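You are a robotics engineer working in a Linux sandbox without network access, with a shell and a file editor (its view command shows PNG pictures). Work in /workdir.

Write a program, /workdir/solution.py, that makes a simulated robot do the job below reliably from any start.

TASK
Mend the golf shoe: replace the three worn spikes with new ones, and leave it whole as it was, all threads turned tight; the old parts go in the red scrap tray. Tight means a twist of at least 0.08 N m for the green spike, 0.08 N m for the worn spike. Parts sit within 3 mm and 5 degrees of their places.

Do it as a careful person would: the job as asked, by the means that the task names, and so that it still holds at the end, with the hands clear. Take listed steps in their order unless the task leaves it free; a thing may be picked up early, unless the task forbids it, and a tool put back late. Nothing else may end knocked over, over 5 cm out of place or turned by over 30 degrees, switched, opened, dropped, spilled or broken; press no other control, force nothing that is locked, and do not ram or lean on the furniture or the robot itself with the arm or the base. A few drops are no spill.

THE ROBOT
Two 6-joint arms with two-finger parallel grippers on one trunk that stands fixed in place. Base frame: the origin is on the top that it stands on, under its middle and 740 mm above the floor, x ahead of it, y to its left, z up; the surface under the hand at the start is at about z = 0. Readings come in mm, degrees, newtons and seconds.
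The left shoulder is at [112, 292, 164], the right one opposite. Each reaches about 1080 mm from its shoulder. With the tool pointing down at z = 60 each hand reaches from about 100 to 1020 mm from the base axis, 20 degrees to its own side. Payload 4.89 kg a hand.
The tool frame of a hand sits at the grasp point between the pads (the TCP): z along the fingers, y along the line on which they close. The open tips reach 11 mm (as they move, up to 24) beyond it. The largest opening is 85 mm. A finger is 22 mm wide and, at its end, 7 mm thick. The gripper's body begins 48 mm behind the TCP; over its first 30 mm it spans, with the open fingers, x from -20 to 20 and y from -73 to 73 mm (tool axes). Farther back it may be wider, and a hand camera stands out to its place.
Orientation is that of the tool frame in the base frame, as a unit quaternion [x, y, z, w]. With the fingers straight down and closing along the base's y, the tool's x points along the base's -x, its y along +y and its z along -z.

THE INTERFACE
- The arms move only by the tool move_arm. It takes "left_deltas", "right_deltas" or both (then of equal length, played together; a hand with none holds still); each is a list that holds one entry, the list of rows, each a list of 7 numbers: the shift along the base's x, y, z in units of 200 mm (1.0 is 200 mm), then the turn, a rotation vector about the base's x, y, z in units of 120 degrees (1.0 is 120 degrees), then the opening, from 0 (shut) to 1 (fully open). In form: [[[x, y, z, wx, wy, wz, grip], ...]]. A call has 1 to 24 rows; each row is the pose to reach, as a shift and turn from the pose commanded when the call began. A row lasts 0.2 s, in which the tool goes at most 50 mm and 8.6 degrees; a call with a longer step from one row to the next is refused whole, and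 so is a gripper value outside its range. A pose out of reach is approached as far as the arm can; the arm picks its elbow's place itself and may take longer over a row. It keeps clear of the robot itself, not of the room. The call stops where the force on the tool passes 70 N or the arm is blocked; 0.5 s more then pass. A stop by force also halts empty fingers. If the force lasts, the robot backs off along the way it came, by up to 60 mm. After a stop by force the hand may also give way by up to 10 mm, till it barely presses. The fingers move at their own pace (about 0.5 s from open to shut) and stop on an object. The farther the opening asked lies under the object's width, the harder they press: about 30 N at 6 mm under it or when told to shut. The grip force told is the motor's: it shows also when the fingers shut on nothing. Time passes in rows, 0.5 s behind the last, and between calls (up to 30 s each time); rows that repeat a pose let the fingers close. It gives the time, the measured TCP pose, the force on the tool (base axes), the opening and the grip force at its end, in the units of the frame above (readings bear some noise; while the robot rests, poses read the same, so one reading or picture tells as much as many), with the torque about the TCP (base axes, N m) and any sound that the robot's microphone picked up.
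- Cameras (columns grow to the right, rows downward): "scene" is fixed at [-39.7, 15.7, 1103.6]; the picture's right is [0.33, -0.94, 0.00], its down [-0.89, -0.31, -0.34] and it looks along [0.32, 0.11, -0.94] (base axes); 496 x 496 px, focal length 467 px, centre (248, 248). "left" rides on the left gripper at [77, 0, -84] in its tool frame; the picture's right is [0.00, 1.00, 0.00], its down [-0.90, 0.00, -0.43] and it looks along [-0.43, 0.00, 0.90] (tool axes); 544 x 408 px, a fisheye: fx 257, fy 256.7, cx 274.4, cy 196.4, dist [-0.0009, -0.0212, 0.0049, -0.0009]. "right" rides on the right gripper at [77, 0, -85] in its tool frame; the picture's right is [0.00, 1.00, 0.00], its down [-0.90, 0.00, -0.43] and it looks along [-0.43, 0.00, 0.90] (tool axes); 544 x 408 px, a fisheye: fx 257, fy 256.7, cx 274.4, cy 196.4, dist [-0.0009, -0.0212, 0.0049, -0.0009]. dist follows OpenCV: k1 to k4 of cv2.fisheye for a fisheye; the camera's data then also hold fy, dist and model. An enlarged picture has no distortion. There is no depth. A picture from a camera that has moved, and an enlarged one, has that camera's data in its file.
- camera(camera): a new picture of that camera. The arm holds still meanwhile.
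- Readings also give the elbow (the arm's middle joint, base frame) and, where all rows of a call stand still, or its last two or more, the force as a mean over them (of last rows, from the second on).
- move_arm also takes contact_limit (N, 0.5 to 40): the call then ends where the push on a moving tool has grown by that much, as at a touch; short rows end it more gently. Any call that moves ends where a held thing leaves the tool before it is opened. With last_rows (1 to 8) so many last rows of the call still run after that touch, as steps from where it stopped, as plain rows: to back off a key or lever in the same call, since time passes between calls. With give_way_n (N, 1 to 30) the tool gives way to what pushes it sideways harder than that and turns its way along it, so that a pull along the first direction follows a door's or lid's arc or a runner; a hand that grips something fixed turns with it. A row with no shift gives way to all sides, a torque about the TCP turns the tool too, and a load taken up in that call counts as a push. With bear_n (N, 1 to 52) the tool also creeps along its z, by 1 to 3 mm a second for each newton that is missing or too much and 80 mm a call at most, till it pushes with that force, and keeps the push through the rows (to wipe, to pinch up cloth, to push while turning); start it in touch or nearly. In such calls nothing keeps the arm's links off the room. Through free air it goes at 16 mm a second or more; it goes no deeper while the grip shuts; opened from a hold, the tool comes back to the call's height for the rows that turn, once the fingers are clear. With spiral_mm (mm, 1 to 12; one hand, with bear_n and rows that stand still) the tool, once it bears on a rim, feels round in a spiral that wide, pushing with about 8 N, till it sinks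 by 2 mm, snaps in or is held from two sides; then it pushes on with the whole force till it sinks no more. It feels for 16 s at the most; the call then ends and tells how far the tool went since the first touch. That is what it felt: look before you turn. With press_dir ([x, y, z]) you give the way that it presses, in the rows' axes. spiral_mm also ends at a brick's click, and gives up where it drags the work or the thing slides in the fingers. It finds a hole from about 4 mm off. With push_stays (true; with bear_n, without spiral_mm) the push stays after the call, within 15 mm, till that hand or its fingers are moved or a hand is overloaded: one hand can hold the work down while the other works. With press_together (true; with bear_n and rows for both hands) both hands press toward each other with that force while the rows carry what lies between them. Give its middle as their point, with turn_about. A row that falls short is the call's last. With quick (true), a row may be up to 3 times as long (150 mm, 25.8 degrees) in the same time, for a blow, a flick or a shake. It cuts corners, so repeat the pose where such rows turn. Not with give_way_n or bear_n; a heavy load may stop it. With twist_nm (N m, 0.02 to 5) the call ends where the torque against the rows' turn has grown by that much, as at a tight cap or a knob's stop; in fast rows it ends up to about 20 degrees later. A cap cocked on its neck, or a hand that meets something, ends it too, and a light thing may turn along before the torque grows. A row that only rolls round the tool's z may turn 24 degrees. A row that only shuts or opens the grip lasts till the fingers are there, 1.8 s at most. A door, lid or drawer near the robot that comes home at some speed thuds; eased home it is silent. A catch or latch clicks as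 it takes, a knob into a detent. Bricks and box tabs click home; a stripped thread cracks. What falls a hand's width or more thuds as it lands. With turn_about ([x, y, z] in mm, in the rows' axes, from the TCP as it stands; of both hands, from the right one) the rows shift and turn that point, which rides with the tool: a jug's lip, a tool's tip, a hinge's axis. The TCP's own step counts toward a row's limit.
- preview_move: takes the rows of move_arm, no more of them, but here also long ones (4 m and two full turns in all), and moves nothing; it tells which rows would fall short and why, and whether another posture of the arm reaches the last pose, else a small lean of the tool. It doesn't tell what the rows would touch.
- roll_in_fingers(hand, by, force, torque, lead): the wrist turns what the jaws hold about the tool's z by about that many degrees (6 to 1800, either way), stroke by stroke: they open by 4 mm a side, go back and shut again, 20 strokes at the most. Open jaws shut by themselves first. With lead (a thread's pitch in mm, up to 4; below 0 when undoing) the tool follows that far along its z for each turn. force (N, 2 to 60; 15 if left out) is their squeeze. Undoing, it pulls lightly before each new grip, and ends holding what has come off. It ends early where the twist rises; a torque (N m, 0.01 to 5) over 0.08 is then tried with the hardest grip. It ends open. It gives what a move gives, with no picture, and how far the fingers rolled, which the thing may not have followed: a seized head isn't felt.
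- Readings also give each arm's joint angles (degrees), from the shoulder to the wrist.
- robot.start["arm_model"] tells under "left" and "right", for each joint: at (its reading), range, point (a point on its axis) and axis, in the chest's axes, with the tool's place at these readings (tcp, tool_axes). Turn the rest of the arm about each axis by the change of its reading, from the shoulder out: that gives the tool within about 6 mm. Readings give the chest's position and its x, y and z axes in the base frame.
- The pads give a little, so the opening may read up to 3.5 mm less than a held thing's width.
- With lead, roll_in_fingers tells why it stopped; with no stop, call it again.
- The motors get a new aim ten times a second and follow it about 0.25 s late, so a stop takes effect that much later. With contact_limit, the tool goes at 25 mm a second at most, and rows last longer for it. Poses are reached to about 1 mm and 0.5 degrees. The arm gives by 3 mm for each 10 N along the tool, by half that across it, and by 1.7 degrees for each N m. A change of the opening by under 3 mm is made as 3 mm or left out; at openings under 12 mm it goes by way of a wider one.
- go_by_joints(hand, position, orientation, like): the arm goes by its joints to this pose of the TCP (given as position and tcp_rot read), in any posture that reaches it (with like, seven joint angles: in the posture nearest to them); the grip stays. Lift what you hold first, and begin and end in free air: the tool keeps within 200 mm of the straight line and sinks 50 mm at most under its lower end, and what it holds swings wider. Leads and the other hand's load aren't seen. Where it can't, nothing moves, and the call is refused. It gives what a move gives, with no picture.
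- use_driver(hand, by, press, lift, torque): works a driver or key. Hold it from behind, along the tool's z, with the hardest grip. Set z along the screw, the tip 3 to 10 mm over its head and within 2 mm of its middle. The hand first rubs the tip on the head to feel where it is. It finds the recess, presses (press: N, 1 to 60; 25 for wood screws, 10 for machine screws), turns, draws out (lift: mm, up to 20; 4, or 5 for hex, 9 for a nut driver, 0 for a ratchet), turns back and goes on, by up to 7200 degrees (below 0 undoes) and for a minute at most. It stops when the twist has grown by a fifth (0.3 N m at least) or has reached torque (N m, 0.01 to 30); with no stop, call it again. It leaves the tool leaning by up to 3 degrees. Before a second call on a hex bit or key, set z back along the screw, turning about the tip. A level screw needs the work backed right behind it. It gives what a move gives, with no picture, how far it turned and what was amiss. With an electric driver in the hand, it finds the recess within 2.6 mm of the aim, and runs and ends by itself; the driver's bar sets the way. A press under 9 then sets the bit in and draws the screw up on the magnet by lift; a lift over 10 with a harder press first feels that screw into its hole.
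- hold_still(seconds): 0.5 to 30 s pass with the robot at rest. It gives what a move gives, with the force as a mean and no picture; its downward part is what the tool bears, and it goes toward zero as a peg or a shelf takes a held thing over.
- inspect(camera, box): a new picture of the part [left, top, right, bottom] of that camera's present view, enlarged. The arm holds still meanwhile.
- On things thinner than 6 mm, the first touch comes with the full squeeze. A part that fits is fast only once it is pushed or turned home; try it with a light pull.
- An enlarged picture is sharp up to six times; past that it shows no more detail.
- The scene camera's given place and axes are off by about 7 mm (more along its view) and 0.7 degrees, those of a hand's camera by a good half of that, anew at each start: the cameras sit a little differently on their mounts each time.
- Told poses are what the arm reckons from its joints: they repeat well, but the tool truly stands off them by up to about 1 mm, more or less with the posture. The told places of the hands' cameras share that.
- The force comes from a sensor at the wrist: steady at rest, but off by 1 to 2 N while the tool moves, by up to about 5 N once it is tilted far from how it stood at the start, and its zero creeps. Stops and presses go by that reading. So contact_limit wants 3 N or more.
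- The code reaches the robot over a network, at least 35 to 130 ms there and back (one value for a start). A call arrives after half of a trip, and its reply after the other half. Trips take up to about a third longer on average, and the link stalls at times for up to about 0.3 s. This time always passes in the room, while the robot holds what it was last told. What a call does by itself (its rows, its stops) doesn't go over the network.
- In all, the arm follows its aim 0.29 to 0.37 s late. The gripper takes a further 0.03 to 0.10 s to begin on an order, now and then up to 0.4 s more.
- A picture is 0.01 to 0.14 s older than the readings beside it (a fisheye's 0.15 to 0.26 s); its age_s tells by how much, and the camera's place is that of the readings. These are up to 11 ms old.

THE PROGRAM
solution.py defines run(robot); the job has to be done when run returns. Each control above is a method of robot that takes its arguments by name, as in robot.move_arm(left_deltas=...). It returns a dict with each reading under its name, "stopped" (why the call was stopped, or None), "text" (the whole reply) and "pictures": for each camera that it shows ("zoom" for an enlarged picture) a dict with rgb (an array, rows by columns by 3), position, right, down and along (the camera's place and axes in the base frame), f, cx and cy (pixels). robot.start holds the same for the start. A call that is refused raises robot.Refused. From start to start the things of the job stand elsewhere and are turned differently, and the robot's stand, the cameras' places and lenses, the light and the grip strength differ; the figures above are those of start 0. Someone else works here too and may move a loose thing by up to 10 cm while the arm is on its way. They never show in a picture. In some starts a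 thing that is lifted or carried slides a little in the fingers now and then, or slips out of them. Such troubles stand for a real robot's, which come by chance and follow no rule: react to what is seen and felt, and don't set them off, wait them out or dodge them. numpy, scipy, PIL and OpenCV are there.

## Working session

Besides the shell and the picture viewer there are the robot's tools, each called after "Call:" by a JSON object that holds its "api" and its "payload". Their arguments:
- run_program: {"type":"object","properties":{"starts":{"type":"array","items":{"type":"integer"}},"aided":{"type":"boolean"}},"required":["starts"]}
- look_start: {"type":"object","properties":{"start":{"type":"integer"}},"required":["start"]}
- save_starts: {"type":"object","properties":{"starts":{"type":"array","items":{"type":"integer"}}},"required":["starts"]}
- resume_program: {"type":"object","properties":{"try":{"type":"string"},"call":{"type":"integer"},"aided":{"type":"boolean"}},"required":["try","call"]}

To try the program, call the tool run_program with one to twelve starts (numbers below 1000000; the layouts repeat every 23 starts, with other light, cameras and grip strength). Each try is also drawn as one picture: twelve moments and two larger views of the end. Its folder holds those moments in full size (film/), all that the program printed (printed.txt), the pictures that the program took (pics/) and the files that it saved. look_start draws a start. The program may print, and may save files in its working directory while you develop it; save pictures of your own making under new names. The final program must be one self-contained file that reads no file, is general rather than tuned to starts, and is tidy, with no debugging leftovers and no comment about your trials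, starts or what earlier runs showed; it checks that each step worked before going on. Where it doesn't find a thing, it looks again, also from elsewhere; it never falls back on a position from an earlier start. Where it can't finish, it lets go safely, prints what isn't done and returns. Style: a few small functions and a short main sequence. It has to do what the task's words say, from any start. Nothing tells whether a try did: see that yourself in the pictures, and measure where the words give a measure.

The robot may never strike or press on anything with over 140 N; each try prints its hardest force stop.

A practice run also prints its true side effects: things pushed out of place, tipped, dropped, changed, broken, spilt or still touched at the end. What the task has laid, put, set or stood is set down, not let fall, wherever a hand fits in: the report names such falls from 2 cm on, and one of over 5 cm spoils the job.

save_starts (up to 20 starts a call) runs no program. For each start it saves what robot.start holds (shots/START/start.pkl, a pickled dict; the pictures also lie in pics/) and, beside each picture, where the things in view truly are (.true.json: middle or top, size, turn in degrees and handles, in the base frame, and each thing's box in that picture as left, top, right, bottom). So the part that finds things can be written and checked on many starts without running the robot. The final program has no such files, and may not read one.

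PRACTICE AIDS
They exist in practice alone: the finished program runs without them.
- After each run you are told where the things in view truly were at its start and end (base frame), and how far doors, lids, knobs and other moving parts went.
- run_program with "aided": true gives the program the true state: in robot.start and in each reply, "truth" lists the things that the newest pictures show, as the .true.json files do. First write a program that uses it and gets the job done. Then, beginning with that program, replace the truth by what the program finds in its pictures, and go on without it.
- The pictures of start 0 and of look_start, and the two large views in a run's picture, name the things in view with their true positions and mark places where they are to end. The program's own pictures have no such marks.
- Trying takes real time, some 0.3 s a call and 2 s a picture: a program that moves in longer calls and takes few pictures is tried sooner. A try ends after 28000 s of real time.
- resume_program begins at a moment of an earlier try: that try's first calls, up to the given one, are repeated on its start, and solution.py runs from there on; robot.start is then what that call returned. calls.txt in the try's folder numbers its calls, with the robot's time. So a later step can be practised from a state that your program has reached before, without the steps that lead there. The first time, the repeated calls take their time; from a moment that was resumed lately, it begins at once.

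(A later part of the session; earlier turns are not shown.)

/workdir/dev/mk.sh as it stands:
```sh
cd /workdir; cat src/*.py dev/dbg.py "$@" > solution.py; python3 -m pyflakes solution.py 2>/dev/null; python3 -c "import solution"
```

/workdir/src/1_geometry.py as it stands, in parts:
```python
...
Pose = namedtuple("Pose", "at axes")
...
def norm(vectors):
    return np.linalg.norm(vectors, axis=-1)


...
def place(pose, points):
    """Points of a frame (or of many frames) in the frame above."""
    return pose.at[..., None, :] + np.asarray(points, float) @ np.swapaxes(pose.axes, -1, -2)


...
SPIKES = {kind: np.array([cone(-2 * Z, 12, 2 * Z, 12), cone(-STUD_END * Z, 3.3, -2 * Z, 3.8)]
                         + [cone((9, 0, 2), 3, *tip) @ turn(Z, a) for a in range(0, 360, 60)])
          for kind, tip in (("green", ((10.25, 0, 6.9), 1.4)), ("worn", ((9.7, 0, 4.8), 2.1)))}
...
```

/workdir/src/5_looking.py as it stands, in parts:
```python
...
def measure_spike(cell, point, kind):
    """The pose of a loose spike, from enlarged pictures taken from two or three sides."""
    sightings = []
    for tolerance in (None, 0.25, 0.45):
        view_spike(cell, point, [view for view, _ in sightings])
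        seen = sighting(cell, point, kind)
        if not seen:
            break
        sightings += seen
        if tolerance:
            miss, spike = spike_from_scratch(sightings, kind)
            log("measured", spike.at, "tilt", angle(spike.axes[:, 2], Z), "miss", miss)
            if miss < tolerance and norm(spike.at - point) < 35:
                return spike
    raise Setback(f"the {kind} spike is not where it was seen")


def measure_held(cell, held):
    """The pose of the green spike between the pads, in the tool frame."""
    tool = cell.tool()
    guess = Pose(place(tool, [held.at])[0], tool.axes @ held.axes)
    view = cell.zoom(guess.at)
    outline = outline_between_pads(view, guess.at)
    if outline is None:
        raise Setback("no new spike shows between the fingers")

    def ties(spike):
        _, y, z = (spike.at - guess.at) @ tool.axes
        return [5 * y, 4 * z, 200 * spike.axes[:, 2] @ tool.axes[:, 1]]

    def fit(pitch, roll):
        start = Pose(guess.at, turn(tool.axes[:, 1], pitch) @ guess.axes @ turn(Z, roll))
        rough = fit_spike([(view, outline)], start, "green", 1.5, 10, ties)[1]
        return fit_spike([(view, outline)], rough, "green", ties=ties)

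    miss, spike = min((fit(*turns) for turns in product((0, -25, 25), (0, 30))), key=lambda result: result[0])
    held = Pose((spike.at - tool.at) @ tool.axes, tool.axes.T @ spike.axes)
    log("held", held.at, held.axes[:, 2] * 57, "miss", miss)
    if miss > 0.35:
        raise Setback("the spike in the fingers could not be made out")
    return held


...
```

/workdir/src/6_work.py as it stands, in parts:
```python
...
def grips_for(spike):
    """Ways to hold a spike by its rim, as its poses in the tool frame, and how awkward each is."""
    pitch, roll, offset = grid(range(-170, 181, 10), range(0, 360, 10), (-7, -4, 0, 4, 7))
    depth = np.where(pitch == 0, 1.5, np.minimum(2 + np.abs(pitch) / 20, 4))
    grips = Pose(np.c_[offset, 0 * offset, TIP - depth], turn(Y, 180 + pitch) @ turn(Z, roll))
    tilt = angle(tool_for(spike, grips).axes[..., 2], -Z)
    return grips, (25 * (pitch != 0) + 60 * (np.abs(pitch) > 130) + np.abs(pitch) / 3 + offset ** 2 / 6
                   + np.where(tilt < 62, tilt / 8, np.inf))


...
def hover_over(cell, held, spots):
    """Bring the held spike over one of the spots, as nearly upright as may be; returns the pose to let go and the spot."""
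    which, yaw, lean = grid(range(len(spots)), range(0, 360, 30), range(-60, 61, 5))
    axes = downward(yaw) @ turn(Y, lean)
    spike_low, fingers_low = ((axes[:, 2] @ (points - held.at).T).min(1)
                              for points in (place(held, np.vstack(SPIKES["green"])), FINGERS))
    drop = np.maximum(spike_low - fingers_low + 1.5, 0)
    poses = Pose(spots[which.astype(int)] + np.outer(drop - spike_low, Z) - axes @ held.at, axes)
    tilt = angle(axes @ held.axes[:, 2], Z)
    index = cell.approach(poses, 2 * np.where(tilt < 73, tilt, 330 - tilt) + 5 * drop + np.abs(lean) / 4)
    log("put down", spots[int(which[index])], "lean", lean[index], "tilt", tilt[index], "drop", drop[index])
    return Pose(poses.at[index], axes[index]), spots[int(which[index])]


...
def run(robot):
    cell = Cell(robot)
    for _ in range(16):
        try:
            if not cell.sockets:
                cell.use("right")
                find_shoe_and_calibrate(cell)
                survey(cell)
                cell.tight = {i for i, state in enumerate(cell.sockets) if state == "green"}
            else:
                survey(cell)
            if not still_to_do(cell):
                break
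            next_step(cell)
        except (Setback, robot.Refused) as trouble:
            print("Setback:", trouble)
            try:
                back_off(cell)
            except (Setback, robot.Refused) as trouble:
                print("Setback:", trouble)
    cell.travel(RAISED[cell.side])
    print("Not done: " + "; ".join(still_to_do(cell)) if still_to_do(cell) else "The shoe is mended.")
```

```bash
cd /workdir && cut -c1-210 runs/019_start7/log.txt | grep -v -e "circle" -e "sole touch" -e "tighten" -e "tray " -e "unscrew"; echo; for s in 1 4; do grep -B8 -A8 Setback runs/019_start$s/log.txt | cut -c1-200; echo; done
```

```text
[31] calibration 6 [-2.9  0.5 -7.8  0.3  0.  -0.1 -3.4  0.5  0. ] 0.11
[44] survey 4 ggwwggw [] G [300. 290.   9.] [232. 362.   9.] [416. 330.   9.] W
[62] put down [ 322.6 -169.3    4. ] lean 0.00 tilt 0.00 drop 0.00
[65] touch [0.5 0.2 2.1] [ 0.1 -0.6  0.3]
[83] survey 4 ggewggw [] G [230. 362.   9.] [300. 288.   9.] [416. 330.   9.] W [ 322. -170.    9.]
[100] put down [ 307.9 -129.3    4. ] lean 0.00 tilt 0.00 drop 0.00
[103] touch [0.3 0.1 1.2] [-0.1 -0.9 -0.1]
[119] survey 4 ggeeggw [] G [302. 288.   9.] [230. 362.   9.] [416. 330.   9.] W [ 308. -130.    9.] [ 322. -170.    9.]
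[133] put down [ 308.9 -209.4    4. ] lean 0.00 tilt 0.00 drop 0.00
[136] touch [ 0.  -0.   1.4] [ 0.1 -0.6  0.9]
[153] survey 4 ggeegge [] G [300. 288.   9.] [230. 364.   9.] [416. 330.   9.] W [ 308. -130.    9.] [ 324. -170.    9.] [ 308. -210.    9.]
[160] measured [416.  331.4   5.3] tilt 178.95 miss 0.12
[163] grasp pitch 180.00 offset 0.00 tilt 1.05
[164] recheck 0.41
[169] gap 24.00 [-0.4 -0.5  0.9]
[172] held [ 0.1  0.4 19.4] [-1.3 -0.  57. ] miss 0.06
[177] put down [480.  40.   0.] lean 0.00 tilt 178.70 drop 0.00
[179] touch [ 0.3  0.1 -1.3] [-0.1 -0.6  1.2]
[195] survey 4 ggeegge [] G [230. 362.   9.] [300. 290.   9.] [478.  38.   9.] W [ 308. -130.    9.] [ 322. -170.    9.] [ 308. -210.    9.]
[203] measured [480.   39.9   6.1] tilt 179.56 miss 0.10
[205] grasp pitch 180.00 offset 0.00 tilt 0.44
[206] recheck 0.22
[211] gap 24.00 [ 0.  -0.5 -0.4]
[214] held [-0.2 -0.2 19.5] [-0.6  0.  57. ] miss 0.07
[216] put down [480. -80.   0.] lean 0.00 tilt 179.44 drop 0.00
[218] touch [ 0.1  0.1 -1.2] [-0.2 -0.3  1.3]
[234] survey 4 ggeegge [] G [300. 288.   9.] [230. 362.   9.] [478. -78.   9.] W [ 308. -130.    9.] [ 324. -170.    9.] [ 308. -210.    9.]
[241] measured [299.8 289.5  10.9] tilt 52.90 miss 0.11
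[244] grasp pitch 60.00 offset 7.00 tilt 11.40
[245] recheck 0.32
[250] gap 24.00 [ 0.2 -0.6  0.9]
[253] held [ 7.9 -0.2 19.2] [-50.1  -0.2 -27.1] miss 0.21
[256] put down [480.  80.   0.] lean -45.00 tilt 16.58 drop 0.00
[258] touch [0.2 0.6 0.3] [ 0.7 -0.8 -0.4]
[275] survey 4 ggeegge [] G [230. 362.   9.] [478.  76.   9.] [476. -80.   9.] W [ 308. -130.    9.] [ 322. -170.    9.] [ 308. -210.    9.]
[283] measured [479.7  78.1   7.4] tilt 27.70 miss 0.08
[285] grasp pitch 0.00 offset 4.00 tilt 27.70
[286] recheck 0.32
[291] gap 23.60 [-0.5 -0.9  0.8]
[294] held [ 3.5 -0.2 22. ] [ -3.7   0.  -56.9] miss 0.37
[294] ## Setback: the spike in the fingers could not be made out
[298] put down [400.   0.   0.] lean 0.00 tilt 0.00 drop 0.00
[300] touch [-0.3  0.2  0.8] [ 0.4 -0.8  0.9]
[316] survey 4 ggeegge [] G [396.  -4.   9.] [230. 362.   9.] [478. -78.   9.] W [ 308. -130.    9.] [ 324. -170.    9.] [ 308. -210.    9.]
[324] measured [230.6 363.3   7.2] tilt 0.81 miss 0.12
[326] grasp pitch 0.00 offset 0.00 tilt 0.81
[327] recheck 0.11
[330] gap 23.60 [-0.4 -1.5  0. ]
[333] held [-0.3 -0.3 22. ] [ -0.2   0.1 -57. ] miss 0.09
[340] held [ 0.7 -0.2 22.3] [ -1.1   0.1 -57. ] miss 0.13
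[342] insert [1.  0.1 0.7] [ 0.4 -0.7  0.5]
[345] sunk -2.90 tips 3.10 pull True 0.00 [-3.4 -1.2  0.4]
[381] survey 4 gggegge [] G [396.  -4.   9.] [478. -78.   9.] W [ 308. -130.    9.] [ 324. -170.    9.] [ 308. -210.    9.]
[387] measured [480.3 -79.4   5.6] tilt 179.09 miss 0.15
[389] grasp pitch 180.00 offset 0.00 tilt 0.91
[390] recheck 0.22
[395] gap 24.00 [-0.2 -0.6  0.1]
[398] held [-0.4  0.3 19.5] [-1.   0.1 57. ] miss 0.13
[400] put down [400. 120.   0.] lean 0.00 tilt 179.00 drop 0.00
[402] touch [ 0.3 -0.3 -2.4] [-0.8 -0.6  0.4]
[419] survey 4 gggegge [] G [402. 120.   9.] [396.  -4.   9.] W [ 308. -130.    9.] [ 324. -170.    9.] [ 308. -210.    9.]
[426] measured [402.1 119.5   5.1] tilt 178.17 miss 0.16
[426] ## Setback: there is no free way to the place
[442] survey 4 gggegge [] G [402. 120.   9.] [396.  -4.   9.] W [ 308. -130.    9.] [ 324. -168.    9.] [ 308. -210.    9.]
[450] measured [401.9 119.1   6.3] tilt 177.50 miss 0.17
[453] grasp pitch 180.00 offset 4.00 tilt 2.50
[454] recheck 0.12
[459] gap 23.20 [-0.6 -0.1  0.5]
[462] held [ 4.5  0.3 19.6] [ 3.2  0.  56.9] miss 0.11
[464] put down [480. -40.   0.] lean 0.00 tilt 176.78 drop 0.00
[466] touch [ 0.4 -0.5 -1. ] [ 0.2 -0.4  1. ]
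[482] survey 4 gggegge [] G [396.  -4.   9.] [478. -42.   9.] W [ 308. -130.    9.] [ 322. -170.    9.] [ 308. -210.    9.]
[490] measured [480.7 -40.5   6.2] tilt 178.66 miss 0.16
[492] grasp pitch 180.00 offset 0.00 tilt 1.34
[493] recheck 0.18
[498] gap 23.20 [ 0.4 -0.6  0. ]
[501] held [ 0.2  0.1 19.6] [ 2.   0.1 57. ] miss 0.09
[503] put down [480.  80.   0.] lean 0.00 tilt 177.98 drop 0.00
[505] touch [ 0.3 -0.  -0.4] [ 0.5 -0.2  0.8]
[522] survey 4 gggegge [] G [478.  82.   9.] [396.  -4.   9.] W [ 308. -130.    9.] [ 324. -170.    9.] [ 308. -210.    9.]
[530] measured [480.   80.3   6. ] tilt 179.41 miss 0.08
[532] grasp pitch 180.00 offset 0.00 tilt 0.59
[533] recheck 0.13
[538] gap 24.00 [-0.6 -0.3  0. ]
[541] held [-0.3  0.2 19.4] [-1.6  0.1 57. ] miss 0.04
[543] put down [480. -80.   0.] lean 0.00 tilt 178.41 drop 0.00
[545] touch [ 0.1  0.1 -1.3] [-0.3 -0.5  1.1]
[561] survey 4 gggegge [] G [396.  -4.   9.] [478. -78.   9.] W [ 308. -130.    9.] [ 324. -168.    9.] [ 308. -210.    9.]
[568] measured [397.5  -2.7   7.4] tilt 0.67 miss 0.11
[570] grasp pitch 0.00 offset 0.00 tilt 0.67
[571] recheck 0.34
[576] gap 23.60 [ 0.2 -0.2  0.5]
[579] held [ 0.6 -0.  22. ] [ -0.3   0.  -57. ] miss 0.15
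[585] held [ 0.2 -0.1 22.1] [  2.3  -0.1 -57. ] miss 0.05
[587] insert [-0.5 -0.2 -1.5] [0.1 0.2 0.5]
[590] sunk -2.30 tips 1.20 pull True 0.00 [-1.5 -0.8  1.3]
[628] survey 4 gggggge [] G [478. -78.   9.] W [ 308. -130.    9.] [ 322. -168.    9.] [ 308. -210.    9.]
[634] measured [479.6 -79.6   5.9] tilt 179.39 miss 0.19
[636] grasp pitch 180.00 offset 0.00 tilt 0.61
[637] recheck 0.13
[640] gap 23.60 [-0.4 -0.2  1. ]
[643] held [-0.3  0.1 19.5] [-1.1  0.  57. ] miss 0.07
[645] put down [400.  80.   0.] lean 0.00 tilt 178.88 drop 0.00
[647] touch [ 0.1 -0.1 -1.5] [0.1 0.  1. ]
[664] survey 4 gggggge [] G [400.  84.   9.] W [ 308. -130.    9.] [ 322. -168.    9.] [ 308. -210.    9.]
[672] measured [400.7  80.2   6.2] tilt 179.98 miss 0.08
[674] grasp pitch 180.00 offset 0.00 tilt 0.02
[675] recheck 0.22
[680] gap 23.60 [-0.3 -1.3  0.6]
[683] held [-0.  -0.3 19.5] [-0.  -0.1 57. ] miss 0.07
[685] put down [480. -80.   0.] lean 0.00 tilt 179.94 drop 0.00
[687] touch [-0.3  0.  -1.1] [ 0.  -0.6  2.1]
[693] ## Not done: 1 sockets lack a tight new spike
[693] cpu 94.71

[316] touch [0.6 0.2 0.2] [ 0.  -0.8  1.9]
[333] survey 4 gggggge [] G [480. -40.   9.] W [ 310. -230.    9.] [ 312. -270.    9.] [ 310. -310.    9.]
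[339] measured [480.5 -39.5   7.6] tilt 0.52 miss 0.16
[341] grasp pitch 0.00 offset 0.00 tilt 0.52
[342] recheck 0.37
[347] gap 23.50 [0.5 0.4 0.3]
[350] held [ 0.   0.2 22. ] [ -0.6   0.  -57. ] miss 0.21
[352] STOP stopped in row 15 (right hand): the held thing left the tool; the commanded pose is now the measured one
[352] ## Setback: the spike slipped out of the fingers
[369] survey 4 gggggge [] G [ 354. -122.    9.] W [ 310. -230.    9.] [ 310. -270.    9.] [ 310. -310.    9.]
[375] measured [ 353.4 -121.2   11.1] tilt 93.01 miss 0.23
[377] grasp pitch 60.00 offset -4.00 tilt 33.03
[378] recheck 0.41
[383] gap 23.10 [ 0.2  0.7 -0.8]
[386] held [-2.9  0.1 19.1] [-48.7   0.  -29.6] miss 0.28
[391] put down [440.   0.   0.] lean -45.00 tilt 13.72 drop 6.69
[393] touch [ 0.5 -0.1 -1. ] [ 0.3 -0.3  2.8]

[207] circle head 0.77 [-1.  0.]
[220] survey 4 gggegge [] G [352. 178.   9.] [382. 464.   9.] W [ 310. -130.    9.] [ 310. -170.    9.] [ 310. -210.    9.]
[227] measured [352.3 178.9   6.5] tilt 0.39 miss 0.21
[231] grasp pitch 0.00 offset 0.00 tilt 0.39
[232] recheck 0.26
[237] gap 24.00 [0.2 0.4 0. ]
[240] held [-0.3  0.2 22. ] [  0.3   0.  -57. ] miss 0.12
[242] STOP stopped in row 5 (right hand): the held thing left the tool; the commanded pose is now the measured one
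[242] ## Setback: the spike slipped out of the fingers
[258] survey 4 gggegge [] G [372. 192.   9.] [382. 460.   9.] W [ 310. -130.    9.] [ 310. -170.    9.] [ 310. -210.    9.]
[266] measured [380.8 465.3   6.9] tilt 0.49 miss 0.23
[268] grasp pitch 10.00 offset 0.00 tilt 10.29
[269] recheck 0.33
[272] gap 23.60 [-0.1 -0.1  0.1]
[275] held [ 0.1  0.2 21.2] [  9.9   0.1 -56.1] miss 0.11
[279] circle socket 0.96 [-0.1 -0.1]
[281] held [ 0.4  0.2 21.2] [ 11.3   0.  -55.9] miss 0.05
```

```bash
cd /workdir && grep -h tighten runs/019_start*/log.txt | cut -c1-200; cat runs/019_start7/printed.txt; ls runs/019_start7
```

```text
[197] tighten the twist at the wrist rose to the torque asked for 18.00 [-0.3  0.2 25.6] [58.6 59.7] [0.1 0.5 1. ]
[205] tighten the twist at the wrist rose to the torque asked for 1.00 [-0.5  0.1 25.4] [58.4 36.8] [-0.6  0.   0.8]
[262] tighten the twist at the wrist rose to the torque asked for 18.00 [-0.4  0.1 25.1] [49.3 51.1] [-0.1 -0.2  0.7]
[274] tighten the twist at the wrist rose to the torque asked for 1.00 [-0.6  0.  25.6] [49.5 28.5] [ 0.1 -0.1  0.7]
[449] tighten the twist at the wrist rose to the torque asked for 18.00 [-0.5  0.2 25.4] [41.1 41.2] [0.3 0.5 1.4]
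[461] tighten the twist at the wrist rose to the torque asked for 1.00 [-0.8  0.1 25.8] [41.2 18.7] [0.4 0.3 1.1]
[197] tighten the twist at the wrist rose to the torque asked for 20.00 [-0.5 -0.  24.9] [63.5 65.1] [-0.4  0.2  0.2]
[205] tighten the twist at the wrist rose to the torque asked for 1.00 [-1.  -0.1 25.4] [63.5 42.2] [-0.4  0.5 -0.3]
[270] tighten the twist at the wrist rose to the torque asked for 168.00 [ 0.1  0.4 24.1] [56.2 16.7] [-0.2  0.4  0. ]
[282] tighten the twist at the wrist rose to the torque asked for 27.00 [-0.5 -0.5 25.1] [56.1 -4.5] [-0.1 -0.2  0. ]
[294] tighten the twist at the wrist rose to the torque asked for 1.00 [-1.1  0.  25.3] [56.2 37.4] [-0.1  0.5 -0.1]
[356] tighten the twist at the wrist rose to the torque asked for 10.00 [-0.9 -0.1 26.1] [51.9 50. ] [-0.2  0.4 -0.1]
[199] tighten the twist at the wrist rose to the torque asked for 27.00 [ 0.3 -0.1 25.2] [58.3 -4. ] [-0.2  0.5 -0.5]
[211] tighten the twist at the wrist rose to the torque asked for 1.00 [ 0.3 -0.4 26.4] [58.1 35.2] [-0.2  0.2 -0.3]
[268] tighten the twist at the wrist rose to the torque asked for 27.00 [ 0.5 -0.1 24.7] [ 49.3 -12.1] [-1.6  0.7 -0.6]
[279] tighten the twist at the wrist rose to the torque asked for 1.00 [ 0.4 -0.2 25.6] [49.2 28.7] [-0.9  0.7 -0.2]
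[341] tighten the twist at the wrist rose to the torque asked for 19.00 [ 0.4 -0.1 24.8] [41.  42.5] [ 0.   0.2 -0.2]
[349] tighten the twist at the wrist rose to the torque asked for 1.00 [ 0.9 -0.1 25.4] [41.2 20.4] [-0.2  0.3 -0.6]
[193] tighten the twist at the wrist rose to the torque asked for 18.00 [-1.  -0.1 25.4] [63.5 65. ] [0.5 0.6 0.6]
[205] tighten the twist at the wrist rose to the torque asked for 0.00 [-0.6  0.2 25.5] [63.5 41.4] [0.5 0.5 0.4]
[301] tighten the twist at the wrist rose to the torque asked for 145.00 [-0.8 -0.2 24. ] [56.3 10.1] [-0.2  0.5  0.5]
[309] tighten the twist at the wrist rose to the torque asked for 0.00 [-0.8  0.1 25.5] [56.3 31. ] [-0.2  0.9  0.2]
[455] tighten the twist at the wrist rose to the torque asked for 18.00 [-0.7 -0.1 25.4] [51.9 52.8] [-0.3  0.7  0. ]
[465] tighten the twist at the wrist rose to the torque asked for 0.00 [-0.8 -0.  25.4] [51.9 31.3] [-0.5  0.5  0.2]
[234] tighten the twist at the wrist rose to the torque asked for 37.00 [ 0.2  0.3 23.8] [69.1 39.8] [0.2 1.  0. ]
[247] tighten the twist at the wrist rose to the torque asked for 0.00 [-0.2 -0.3 24.9] [69.1 46.3] [-0.2  0.2  0.1]
[306] tighten the twist at the wrist rose to the torque asked for 17.00 [-0.4 -0.1 24.8] [60.1 62.1] [-0.1  0.9  0.4]
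[315] tighten the twist at the wrist rose to the torque asked for 0.00 [-0.4 -0.2 25. ] [59.9 38.1] [0.2 0.5 0.6]
[368] tighten the twist at the wrist rose to the torque asked for 25.00 [ 0.1 -0.7 24.8] [55.3 -5.9] [0.  0.7 0.4]
[378] tighten the twist at the wrist rose to the torque asked for 0.00 [-0.  -0.3 25.1] [55.4 33.3] [ 0.4  0.9 -0.2]
[354] tighten the twist at the wrist rose to the torque asked for 27.00 [-0.1 -0.8 25. ] [63.4  3.6] [-0.2 -0.9 -0.1]
[366] tighten the twist at the wrist rose to the torque asked for 1.00 [-1.  -0.7 25.3] [63.6 41.8] [-0.5 -0.4  0. ]
[603] tighten the twist at the wrist rose to the torque asked for 29.00 [ 0.5  0.1 25.1] [56.2 12.1] [ 0.5 -0.5  0.3]
[613] tighten the twist at the wrist rose to the torque asked for 1.00 [-0.3 -0.4 25.6] [56.2 33.4] [-0.1  0.1  0.3]
[294] Setback: the spike in the fingers could not be made out
[426] Setback: there is no free way to the place
[693] Not done: 1 sockets lack a tight new spike
calls.txt
film
film.png
log.txt
pics
printed.txt
solution.py
```

```bash
cd /workdir && cat dev/show.py dev/env.py dev/fake.py dev/t9.py; python3 dev/show.py 019_start7 294 2>&1 | tail -3; ls runs/019_start7/pics | sed -n '1,5p'; grep -n "^29[0-5]" runs/019_start7/calls.txt | cut -c1-150
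```

```text
exec(open('/workdir/dev/env.py').read())
ims=[]
for a in sys.argv[1:]:
    if 'start' in a: P=pics(glob.glob('runs/'+a)[-1] if '*' in a else 'runs/'+a); continue
    n,*d=a.split(':'); n=min(P,key=lambda k:abs(k-int(n)+.1)); v=View(load(P[n])); im=v.rgb.copy()
    if d:
        o=silhouette(v,v.at+v.rays(np.array([272.,272]))*float(d[0]),*d[1:])
        for p in ([] if o is None else o): cv2.circle(im,tuple(p.astype(int)),2,(255,0,255),-1)
    cv2.putText(im,str(n),(5,25),0,.9,(255,255,0),2); ims.append(im)
mont(ims,min(5,len(ims)),W=min(1700,380*len(ims)))
import os; os.environ["OMP_NUM_THREADS"]=os.environ["OPENBLAS_NUM_THREADS"]="1"
import pickle,glob,time,sys,json
for f in sorted(glob.glob('/workdir/src/*.py')): exec(compile(open(f).read(),f,'exec'))
np.set_printoptions(precision=2,suppress=True,linewidth=200)
def mont(ims,n,out='/workdir/dev/a.png',W=1700):
    H=max(i.shape[0] for i in ims);w=max(i.shape[1] for i in ims); rows=(len(ims)+n-1)//n
    M=np.zeros((rows*H,n*w,3),np.uint8)
    for k,i in enumerate(ims): M[k//n*H:k//n*H+i.shape[0],k%n*w:k%n*w+i.shape[1]]=i
    if M.shape[1]>W: M=cv2.resize(M,None,fx=W/M.shape[1],fy=W/M.shape[1],interpolation=cv2.INTER_AREA)
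    cv2.imwrite(out,M[...,::-1])
def pics(run):
    """call number -> picture file"""
    calls=[int(l.split()[0]) for l in open(run+'/calls.txt') if l.split()[-1] in('camera','inspect')]
    fs=sorted([f for f in glob.glob(run+'/pics/*.png') if int(os.path.basename(f).split('_')[0])>0],key=lambda f:int(os.path.basename(f).split('_')[0]))
    return dict(zip(calls[-len(fs):],fs))
def load(f):
    d=json.load(open(f[:-4]+'.json')); d={k:(np.array(v) if isinstance(v,list) else v) for k,v in d.items()}
    d['rgb']=cv2.imread(f)[...,::-1].copy(); return d
exec(open('/workdir/dev/env.py').read())
sys.path.insert(0,'/workdir/dev'); from lay import things
def log(*a): pass
HOLD={0:(205,277,-116),5:(207,297,-76),6:(271,278,-110),15:(180,383,-105)}
class FakeRobot:
    def __init__(s,n): s.start=pickle.load(open(f'/workdir/shots/{n}/start.pkl','rb'))
def fake(n):
    c=Cell(FakeRobot(n)); c.side='right'; c.readings=dict(c.readings); T=things(n)
    for f in glob.glob(f'/workdir/runs/011_start{n}/d.pkl'): T=list({(t['name'],tuple(t.get('centre',t.get('top'))[:2])):t for t in T+pickle.load(open(f,'rb'))['truth']}.values())
    c.readings['left_joint angles']=np.insert(np.array(PARKED['left'],float),2,0); setj(c,RAISED['right'])
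    c.things={}; c.T=T
    up=[t['centre'] for t in T if t['name'].endswith('spike') and t['centre'][2]>100]
    for p in up:
        for so in SOCKETS:
            if (p[0]-so[0])%50==28 and (p[1]-so[1])%50==16: c.things['shoe']=on_table(np.float64(p[0]-so[0]),np.float64(p[1]-so[1]),0.)
    for t in T:
        p=np.array(t.get('centre',t.get('top')),float)
        if 'tray' in t['name']: c.things['tray']=on_table(p[0],p[1],t['yaw'])
        if 'holder' in t['name']: c.things['holder']=on_table(p[0],p[1],t['yaw'])
        if 'leaflet' in t['name']: c.things['leaflet']=on_table(p[0],p[1],t['yaw']+90)
        if t['name']=='green spike' and p[2]<50: c.loose['green'].append(p)
    if 'holder' not in c.things: c.things['holder']=on_table(*(c.things['shoe'].at+(72,154,90)))
    return c
def setj(c,q): c.readings[c.side+'_joint angles']=np.insert(np.array(q,float),2,0)
exec(open('/workdir/dev/fake.py').read())
AX={(224,218):(0,55,None),(307,231):(1,-.06,0),(292,370):(.18,.98,0),(300,290):(-.24,-.77,.59),(170,477):(.2,.82,.54)}
rng=np.random.default_rng(1)
def test(c,p,ax):
    sp=Pose(p,Rotation.align_vectors(unit(np.array(ax,float)),Z)[0].as_matrix()); g,co=grips_for(sp); po=tool_for(sp,g)
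    R=c.rank(po,co,35,1,p)
    for i,b,t in R[:4]:
        if find_route('right',c.joints(),b,c.obstacles(p)): return f"{angle(g.axes[i,:,2],-Z):.0f}/{len(R)}"
    return f'NONE{len(R)}'
for n in range(23):
    c=fake(n); out=[]
    for t in c.T:
        if t['name']=='green spike' and t['centre'][2]<50:
            p=np.array(t['centre']); k=(int(p[0]),int(p[1]))
            if k==(224,218): continue
            ax=AX.get(k,(0,0.001,-1) if t['tilt']==180 else (0,0,1)); p[2]-=1*(t['tilt'] in(0,180))
            r=test(c,p,ax)
            if not r.startswith('0/') or int(r.split('/')[1])<100: out.append(f'{k}:{r}')
    if out: print(n,*out)
000_left.json
000_left.png
000_right.json
000_right.png
000_scene.json
290:290 572.0 s move_arm
291:291 573.7 s move_arm
292:292 574.6 s move_arm
293:293 576.2 s move_arm
294:294 576.3 s inspect
295:295 578.2 s move_arm
```

View /workdir/dev/a.png

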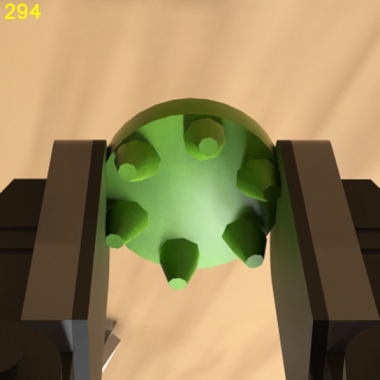

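```bash
cd /workdir && python3 - <<'E'
import sys; sys.path.insert(0,'dev'); from ed import *
sub(5,"if miss > 0.35:","if miss > 0.55:",
"""            if miss < tolerance and norm(spike.at - point) < 35:
                return spike
""","""            if miss < tolerance and norm(spike.at - point) < 35:
                sunk = min(place(spike, np.vstack(SPIKES[kind]))[:, 2].min(), 0)
                return Pose(spike.at - sunk * Z, spike.axes)
""")
sub(6,"np.where(tilt < 73, tilt, 330 - tilt)","np.where(tilt < 105, tilt, 330 - tilt)","60 * (np.abs(pitch) > 130)","60 * (np.abs(pitch) > 140)","for _ in range(16):","for _ in range(24):")
E
sh dev/mk.sh
```

```text
(no output)
```

Call:
{"api": "run_program", "payload": {"starts": [7,8,9,10,11,12,13,14]}}

```text
start 7: the program ran to its end; ended at 966 s after 487 calls; force stops 0; side effects: none; picture: runs/020_start7/film.png
truly, at the start (base frame, mm): green spike middle [255.0, -6.0, 141.0], turned -90.0 degrees; green spike middle [231.0, 363.0, 8.0], turned 157.0 degrees; green spike middle [416.0, 331.0, 8.0], turned -24.0 degrees; green spike middle [207.0, 116.0, 141.0], turned -90.0 degrees; green spike middle [259.0, 166.0, 141.0], turned -90.0 degrees; green spike middle [300.0, 290.0, 11.0], turned 136.0 degrees; green spike middle [228.0, 216.0, 141.0], turned -90.0 degrees; worn spike middle [215.0, -6.0, 141.0], turned -90.0 degrees; worn spike middle [258.0, 116.0, 141.0], turned -90.0 degrees; worn spike middle [202.0, 166.0, 141.0], turned -90.0 degrees; red scrap tray top [310.0, -170.0, 4.0], turned -90.0 degrees; leaflet middle [569.0, 429.0, 133.0], turned -92.0 degrees; spike holder middle [355.0, 364.0, 9.0], turned -109.0 degrees
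truly, at the end (base frame, mm): green spike middle [255.0, -6.0, 141.0], turned -90.0 degrees; green spike middle [202.0, 166.0, 141.0], turned 142.0 degrees; green spike middle [215.0, -6.0, 141.0], turned -165.0 degrees; green spike middle [207.0, 116.0, 141.0], turned -90.0 degrees; green spike middle [259.0, 166.0, 141.0], turned -90.0 degrees; green spike middle [258.0, 116.0, 141.0], turned 159.0 degrees; green spike middle [228.0, 216.0, 141.0], turned -90.0 degrees; worn spike middle [308.0, -129.0, 12.0], turned -136.0 degrees; worn spike middle [308.0, -208.0, 12.0], turned -135.0 degrees; worn spike middle [323.0, -168.0, 12.0], turned -45.0 degrees; red scrap tray top [310.0, -170.0, 4.0], turned -90.0 degrees; red scrap tray middle [310.0, -170.0, 13.0], turned -90.0 degrees
[487] The shoe is mended.

start 8: the program ran to its end; ended at 741 s after 358 calls; force stops 0; side effects: none; picture: runs/020_start8/film.png
truly, at the start (base frame, mm): green spike middle [255.0, -6.0, 141.0], turned -90.0 degrees; green spike middle [384.0, 449.0, 8.0], turned -31.0 degrees; green spike middle [362.0, 262.0, 8.0], turned -78.0 degrees; green spike middle [207.0, 116.0, 141.0], turned -90.0 degrees; green spike middle [259.0, 166.0, 141.0], turned -90.0 degrees; green spike middle [125.0, 185.0, 8.0], turned -96.0 degrees; green spike middle [228.0, 216.0, 141.0], turned -90.0 degrees; worn spike middle [215.0, -6.0, 141.0], turned -90.0 degrees; worn spike middle [258.0, 116.0, 141.0], turned -90.0 degrees; worn spike middle [202.0, 166.0, 141.0], turned -90.0 degrees; red scrap tray top [310.0, -170.0, 4.0], turned -90.0 degrees; leaflet middle [564.0, 349.0, 133.0], turned -78.0 degrees; red scrap tray middle [310.0, -170.0, 13.0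], turned -90.0 degrees
truly, at the end (base frame, mm): green spike middle [255.0, -6.0, 141.0], turned -90.0 degrees; green spike middle [202.0, 166.0, 141.0], turned 17.0 degrees; green spike middle [215.0, -6.0, 141.0], turned -137.0 degrees; green spike middle [207.0, 116.0, 141.0], turned -90.0 degrees; green spike middle [259.0, 166.0, 141.0], turned -90.0 degrees; green spike middle [258.0, 116.0, 141.0], turned -129.0 degrees; green spike middle [228.0, 216.0, 141.0], turned -90.0 degrees; worn spike middle [309.0, -208.0, 12.0], turned -136.0 degrees; worn spike middle [296.0, -148.0, 12.0], turned -75.0 degrees; worn spike middle [323.0, -169.0, 12.0], turned -44.0 degrees; red scrap tray top [310.0, -170.0, 4.0], turned -90.0 degrees; red scrap tray middle [310.0, -170.0, 13.0], turned -90.0 degrees
[358] The shoe is mended.

start 9: the program ran to its end; ended at 808 s after 383 calls; force stops 0; side effects: none; picture: runs/020_start9/film.png
truly, at the start (base frame, mm): green spike middle [255.0, -6.0, 141.0], turned -90.0 degrees; green spike middle [140.0, 191.0, 8.0], turned -4.0 degrees; green spike middle [399.0, 361.0, 8.0], turned 159.0 degrees; green spike middle [207.0, 116.0, 141.0], turned -90.0 degrees; green spike middle [259.0, 166.0, 141.0], turned -90.0 degrees; green spike middle [222.0, 314.0, 8.0], turned -132.0 degrees; green spike middle [228.0, 216.0, 141.0], turned -90.0 degrees; worn spike middle [215.0, -6.0, 141.0], turned -90.0 degrees; worn spike middle [258.0, 116.0, 141.0], turned -90.0 degrees; worn spike middle [202.0, 166.0, 141.0], turned -90.0 degrees; red scrap tray top [310.0, -170.0, 4.0], turned -90.0 degrees; leaflet middle [562.0, 389.0, 133.0], turned -95.0 degrees
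truly, at the end (base frame, mm): green spike middle [255.0, -6.0, 141.0], turned -90.0 degrees; green spike middle [215.0, -6.0, 141.0], turned 44.0 degrees; green spike middle [202.0, 166.0, 141.0], turned -154.0 degrees; green spike middle [207.0, 116.0, 141.0], turned -90.0 degrees; green spike middle [259.0, 166.0, 141.0], turned -90.0 degrees; green spike middle [258.0, 116.0, 141.0], turned -89.0 degrees; green spike middle [228.0, 216.0, 141.0], turned -90.0 degrees; worn spike middle [311.0, -209.0, 12.0], turned -135.0 degrees; worn spike middle [296.0, -148.0, 12.0], turned -75.0 degrees; worn spike middle [325.0, -168.0, 12.0], turned -45.0 degrees; red scrap tray top [310.0, -170.0, 4.0], turned -90.0 degrees; red scrap tray middle [310.0, -170.0, 13.0], turned -90.0 degrees
[383] The shoe is mended.

start 10: the program ran to its end; ended at 1125 s after 512 calls; force stops 0; side effects: none; picture: runs/020_start10/film.png
truly, at the start (base frame, mm): green spike middle [205.0, -6.0, 141.0], turned -90.0 degrees; green spike middle [249.0, 160.0, 8.0], turned 120.0 degrees; green spike middle [341.0, 405.0, 8.0], turned 103.0 degrees; green spike middle [157.0, 116.0, 141.0], turned -90.0 degrees; green spike middle [209.0, 166.0, 141.0], turned -90.0 degrees; green spike middle [305.0, -12.0, 8.0], turned -54.0 degrees; green spike middle [178.0, 216.0, 141.0], turned -90.0 degrees; worn spike middle [165.0, -6.0, 141.0], turned -90.0 degrees; worn spike middle [208.0, 116.0, 141.0], turned -90.0 degrees; worn spike middle [152.0, 166.0, 141.0], turned -90.0 degrees; red scrap tray top [260.0, -170.0, 4.0], turned -90.0 degrees; spike holder middle [250.0, 370.0, 9.0], turned -90.0 degrees; red scrap tray middle [260.0, -170.0, 13.0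], turned -90.0 degrees
truly, at the end (base frame, mm): green spike middle [205.0, -6.0, 141.0], turned -90.0 degrees; green spike middle [152.0, 166.0, 141.0], turned -67.0 degrees; green spike middle [165.0, -6.0, 141.0], turned -48.0 degrees; green spike middle [157.0, 116.0, 141.0], turned -90.0 degrees; green spike middle [209.0, 166.0, 141.0], turned -90.0 degrees; green spike middle [208.0, 116.0, 141.0], turned 81.0 degrees; green spike middle [178.0, 216.0, 141.0], turned -90.0 degrees; worn spike middle [246.0, -149.0, 12.0], turned -75.0 degrees; worn spike middle [273.0, -169.0, 12.0], turned -45.0 degrees; worn spike middle [260.0, -209.0, 12.0], turned 32.0 degrees; red scrap tray top [260.0, -170.0, 4.0], turned -90.0 degrees; red scrap tray middle [260.0, -170.0, 13.0], turned -90.0 degrees
[52] Setback: the spike slipped out of the fingers
[512] The shoe is mended.

start 11: the program ran to its end; ended at 775 s after 353 calls; force stops 0; side effects: none; picture: runs/020_start11/film.png
truly, at the start (base frame, mm): green spike middle [255.0, -6.0, 141.0], turned -90.0 degrees; green spike middle [242.0, 364.0, 8.0], turned -41.0 degrees; green spike middle [387.0, 199.0, 8.0], turned -109.0 degrees; green spike middle [207.0, 116.0, 141.0], turned -90.0 degrees; green spike middle [259.0, 166.0, 141.0], turned -90.0 degrees; green spike middle [228.0, 216.0, 141.0], turned -90.0 degrees; worn spike middle [215.0, -6.0, 141.0], turned -90.0 degrees; worn spike middle [258.0, 116.0, 141.0], turned -90.0 degrees; worn spike middle [202.0, 166.0, 141.0], turned -90.0 degrees; red scrap tray top [310.0, -170.0, 4.0], turned -90.0 degrees; leaflet middle [559.0, 396.0, 133.0], turned -85.0 degrees; spike holder middle [300.0, 370.0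, 9.0], turned -90.0 degrees; red scrap tray middle [310.0, -170.0, 13.0], turned -90.0 degrees
truly, at the end (base frame, mm): green spike middle [255.0, -6.0, 141.0], turned -90.0 degrees; green spike middle [258.0, 116.0, 141.0], turned 65.0 degrees; green spike middle [202.0, 166.0, 141.0], turned -126.0 degrees; green spike middle [207.0, 116.0, 141.0], turned -90.0 degrees; green spike middle [259.0, 166.0, 141.0], turned -90.0 degrees; green spike middle [215.0, -6.0, 141.0], turned 104.0 degrees; green spike middle [228.0, 216.0, 141.0], turned -90.0 degrees; worn spike middle [310.0, -210.0, 12.0], turned -135.0 degrees; worn spike middle [310.0, -130.0, 12.0], turned -135.0 degrees; worn spike middle [310.0, -170.0, 12.0], turned -75.0 degrees; red scrap tray top [310.0, -170.0, 4.0], turned -90.0 degrees; red scrap tray middle [310.0, -170.0, 13.0], turned -90.0 degrees
[353] The shoe is mended.

start 12: the program ran to its end; ended at 1232 s after 593 calls; force stops 0; side effects: none; picture: runs/020_start12/film.png
truly, at the start (base frame, mm): green spike middle [255.0, -56.0, 141.0], turned -90.0 degrees; green spike middle [287.0, 222.0, 8.0], turned -90.0 degrees; green spike middle [193.0, 271.0, 8.0], turned -16.0 degrees; green spike middle [207.0, 66.0, 141.0], turned -90.0 degrees; green spike middle [259.0, 116.0, 141.0], turned -90.0 degrees; green spike middle [119.0, 148.0, 8.0], turned -178.0 degrees; green spike middle [228.0, 166.0, 141.0], turned -90.0 degrees; worn spike middle [215.0, -56.0, 141.0], turned -90.0 degrees; worn spike middle [258.0, 66.0, 141.0], turned -90.0 degrees; worn spike middle [202.0, 116.0, 141.0], turned -90.0 degrees; red scrap tray top [310.0, -220.0, 4.0], turned -90.0 degrees; leaflet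 middle [493.0, 425.0, 133.0], turned -88.0 degrees; spike holder middle [300.0, 320.0, 9.0], turned -90.0 degrees; red scrap tray middle [310.0, -220.0, 13.0], turned -90.0 degrees
truly, at the end (base frame, mm): green spike middle [255.0, -56.0, 141.0], turned -90.0 degrees; green spike middle [210.0, 177.0, 8.0], turned -87.0 degrees; green spike middle [258.0, 66.0, 141.0], turned -82.0 degrees; green spike middle [207.0, 66.0, 141.0], turned -90.0 degrees; green spike middle [259.0, 116.0, 141.0], turned -90.0 degrees; green spike middle [202.0, 116.0, 141.0], turned 145.0 degrees; green spike middle [228.0, 166.0, 141.0], turned -90.0 degrees; worn spike middle [310.0, -260.0, 12.0], turned -135.0 degrees; worn spike middle [296.0, -200.0, 12.0], turned -76.0 degrees; worn spike middle [324.0, -220.0, 12.0], turned -44.0 degrees; red scrap tray top [310.0, -220.0, 4.0], turned -90.0 degrees; red scrap tray middle [310.0, -220.0, 13.0], turned -90.0 degrees
[227] Setback: the green spike has moved
[267] Setback: there is no free way to the place
[308] Setback: the spike slipped out of the fingers
[378] Setback: there is no free way to the place
[541] Setback: there is no free way to the place
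[568] Setback: there is no free way to the place
[593] Setback: a spike is missing

start 13: the program ran to its end; ended at 853 s after 425 calls; force stops 0; side effects: none; picture: runs/020_start13/film.png
truly, at the start (base frame, mm): green spike middle [255.0, -106.0, 141.0], turned -90.0 degrees; green spike middle [216.0, 364.0, 8.0], turned 150.0 degrees; green spike middle [376.0, 200.0, 8.0], turned 9.0 degrees; green spike middle [207.0, 16.0, 141.0], turned -90.0 degrees; green spike middle [259.0, 66.0, 141.0], turned -90.0 degrees; green spike middle [335.0, -73.0, 8.0], turned 138.0 degrees; green spike middle [228.0, 116.0, 141.0], turned -90.0 degrees; worn spike middle [215.0, -106.0, 141.0], turned -90.0 degrees; worn spike middle [258.0, 16.0, 141.0], turned -90.0 degrees; worn spike middle [202.0, 66.0, 141.0], turned -90.0 degrees; red scrap tray top [310.0, -270.0, 4.0], turned -90.0 degrees; leaflet middle [568.0, 405.0, 133.0], turned -85.0 degrees; spike holder middle [300.0, 270.0, 9.0], turned -90.0 degrees
truly, at the end (base frame, mm): green spike middle [255.0, -106.0, 141.0], turned -90.0 degrees; green spike middle [202.0, 66.0, 141.0], turned 100.0 degrees; green spike middle [215.0, -106.0, 141.0], turned 87.0 degrees; green spike middle [207.0, 16.0, 141.0], turned -90.0 degrees; green spike middle [259.0, 66.0, 141.0], turned -90.0 degrees; green spike middle [258.0, 16.0, 141.0], turned 83.0 degrees; green spike middle [228.0, 116.0, 141.0], turned -90.0 degrees; worn spike middle [310.0, -308.0, 12.0], turned -135.0 degrees; worn spike middle [308.0, -227.0, 12.0], turned -135.0 degrees; worn spike middle [311.0, -267.0, 12.0], turned -74.0 degrees; red scrap tray top [310.0, -270.0, 4.0], turned -90.0 degrees
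[258] Setback: the spike has shifted in the fingers
[425] The shoe is mended.

start 14: the program ran to its end; ended at 1186 s after 595 calls; force stops 0; side effects: none; picture: runs/020_start14/film.png
truly, at the start (base frame, mm): green spike middle [205.0, -56.0, 141.0], turned -90.0 degrees; green spike middle [188.0, 339.0, 8.0], turned 31.0 degrees; green spike middle [133.0, 254.0, 8.0], turned -118.0 degrees; green spike middle [157.0, 66.0, 141.0], turned -90.0 degrees; green spike middle [209.0, 116.0, 141.0], turned -90.0 degrees; green spike middle [124.0, 200.0, 8.0], turned -4.0 degrees; green spike middle [178.0, 166.0, 141.0], turned -90.0 degrees; worn spike middle [165.0, -56.0, 141.0], turned -90.0 degrees; worn spike middle [208.0, 66.0, 141.0], turned -90.0 degrees; worn spike middle [152.0, 116.0, 141.0], turned -90.0 degrees; red scrap tray top [260.0, -220.0, 4.0], turned -90.0 degrees; leaflet middle [443.0, 420.0, 133.0], turned -84.0 degrees; spike holder middle [250.0, 320.0, 9.0], turned -90.0 degrees; red scrap tray middle [260.0, -220.0, 13.0], turned -90.0 degrees
truly, at the end (base frame, mm): green spike middle [205.0, -56.0, 141.0], turned -90.0 degrees; green spike middle [208.0, 66.0, 141.0], turned 162.0 degrees; green spike middle [152.0, 116.0, 141.0], turned 82.0 degrees; green spike middle [157.0, 66.0, 141.0], turned -90.0 degrees; green spike middle [209.0, 116.0, 141.0], turned -90.0 degrees; green spike middle [165.0, -56.0, 141.0], turned -139.0 degrees; green spike middle [178.0, 166.0, 141.0], turned -90.0 degrees; worn spike middle [261.0, -178.0, 12.0], turned -135.0 degrees; worn spike middle [261.0, -259.0, 12.0], turned -134.0 degrees; worn spike middle [261.0, -219.0, 12.0], turned -75.0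 degrees; red scrap tray top [260.0, -220.0, 4.0], turned -90.0 degrees; red scrap tray middle [260.0, -220.0, 13.0], turned -90.0 degrees
[170] Setback: the spike slipped out of the fingers
[311] Setback: the green spike has moved
[473] Setback: the spike slipped out of the fingers
[595] The shoe is mended.
```

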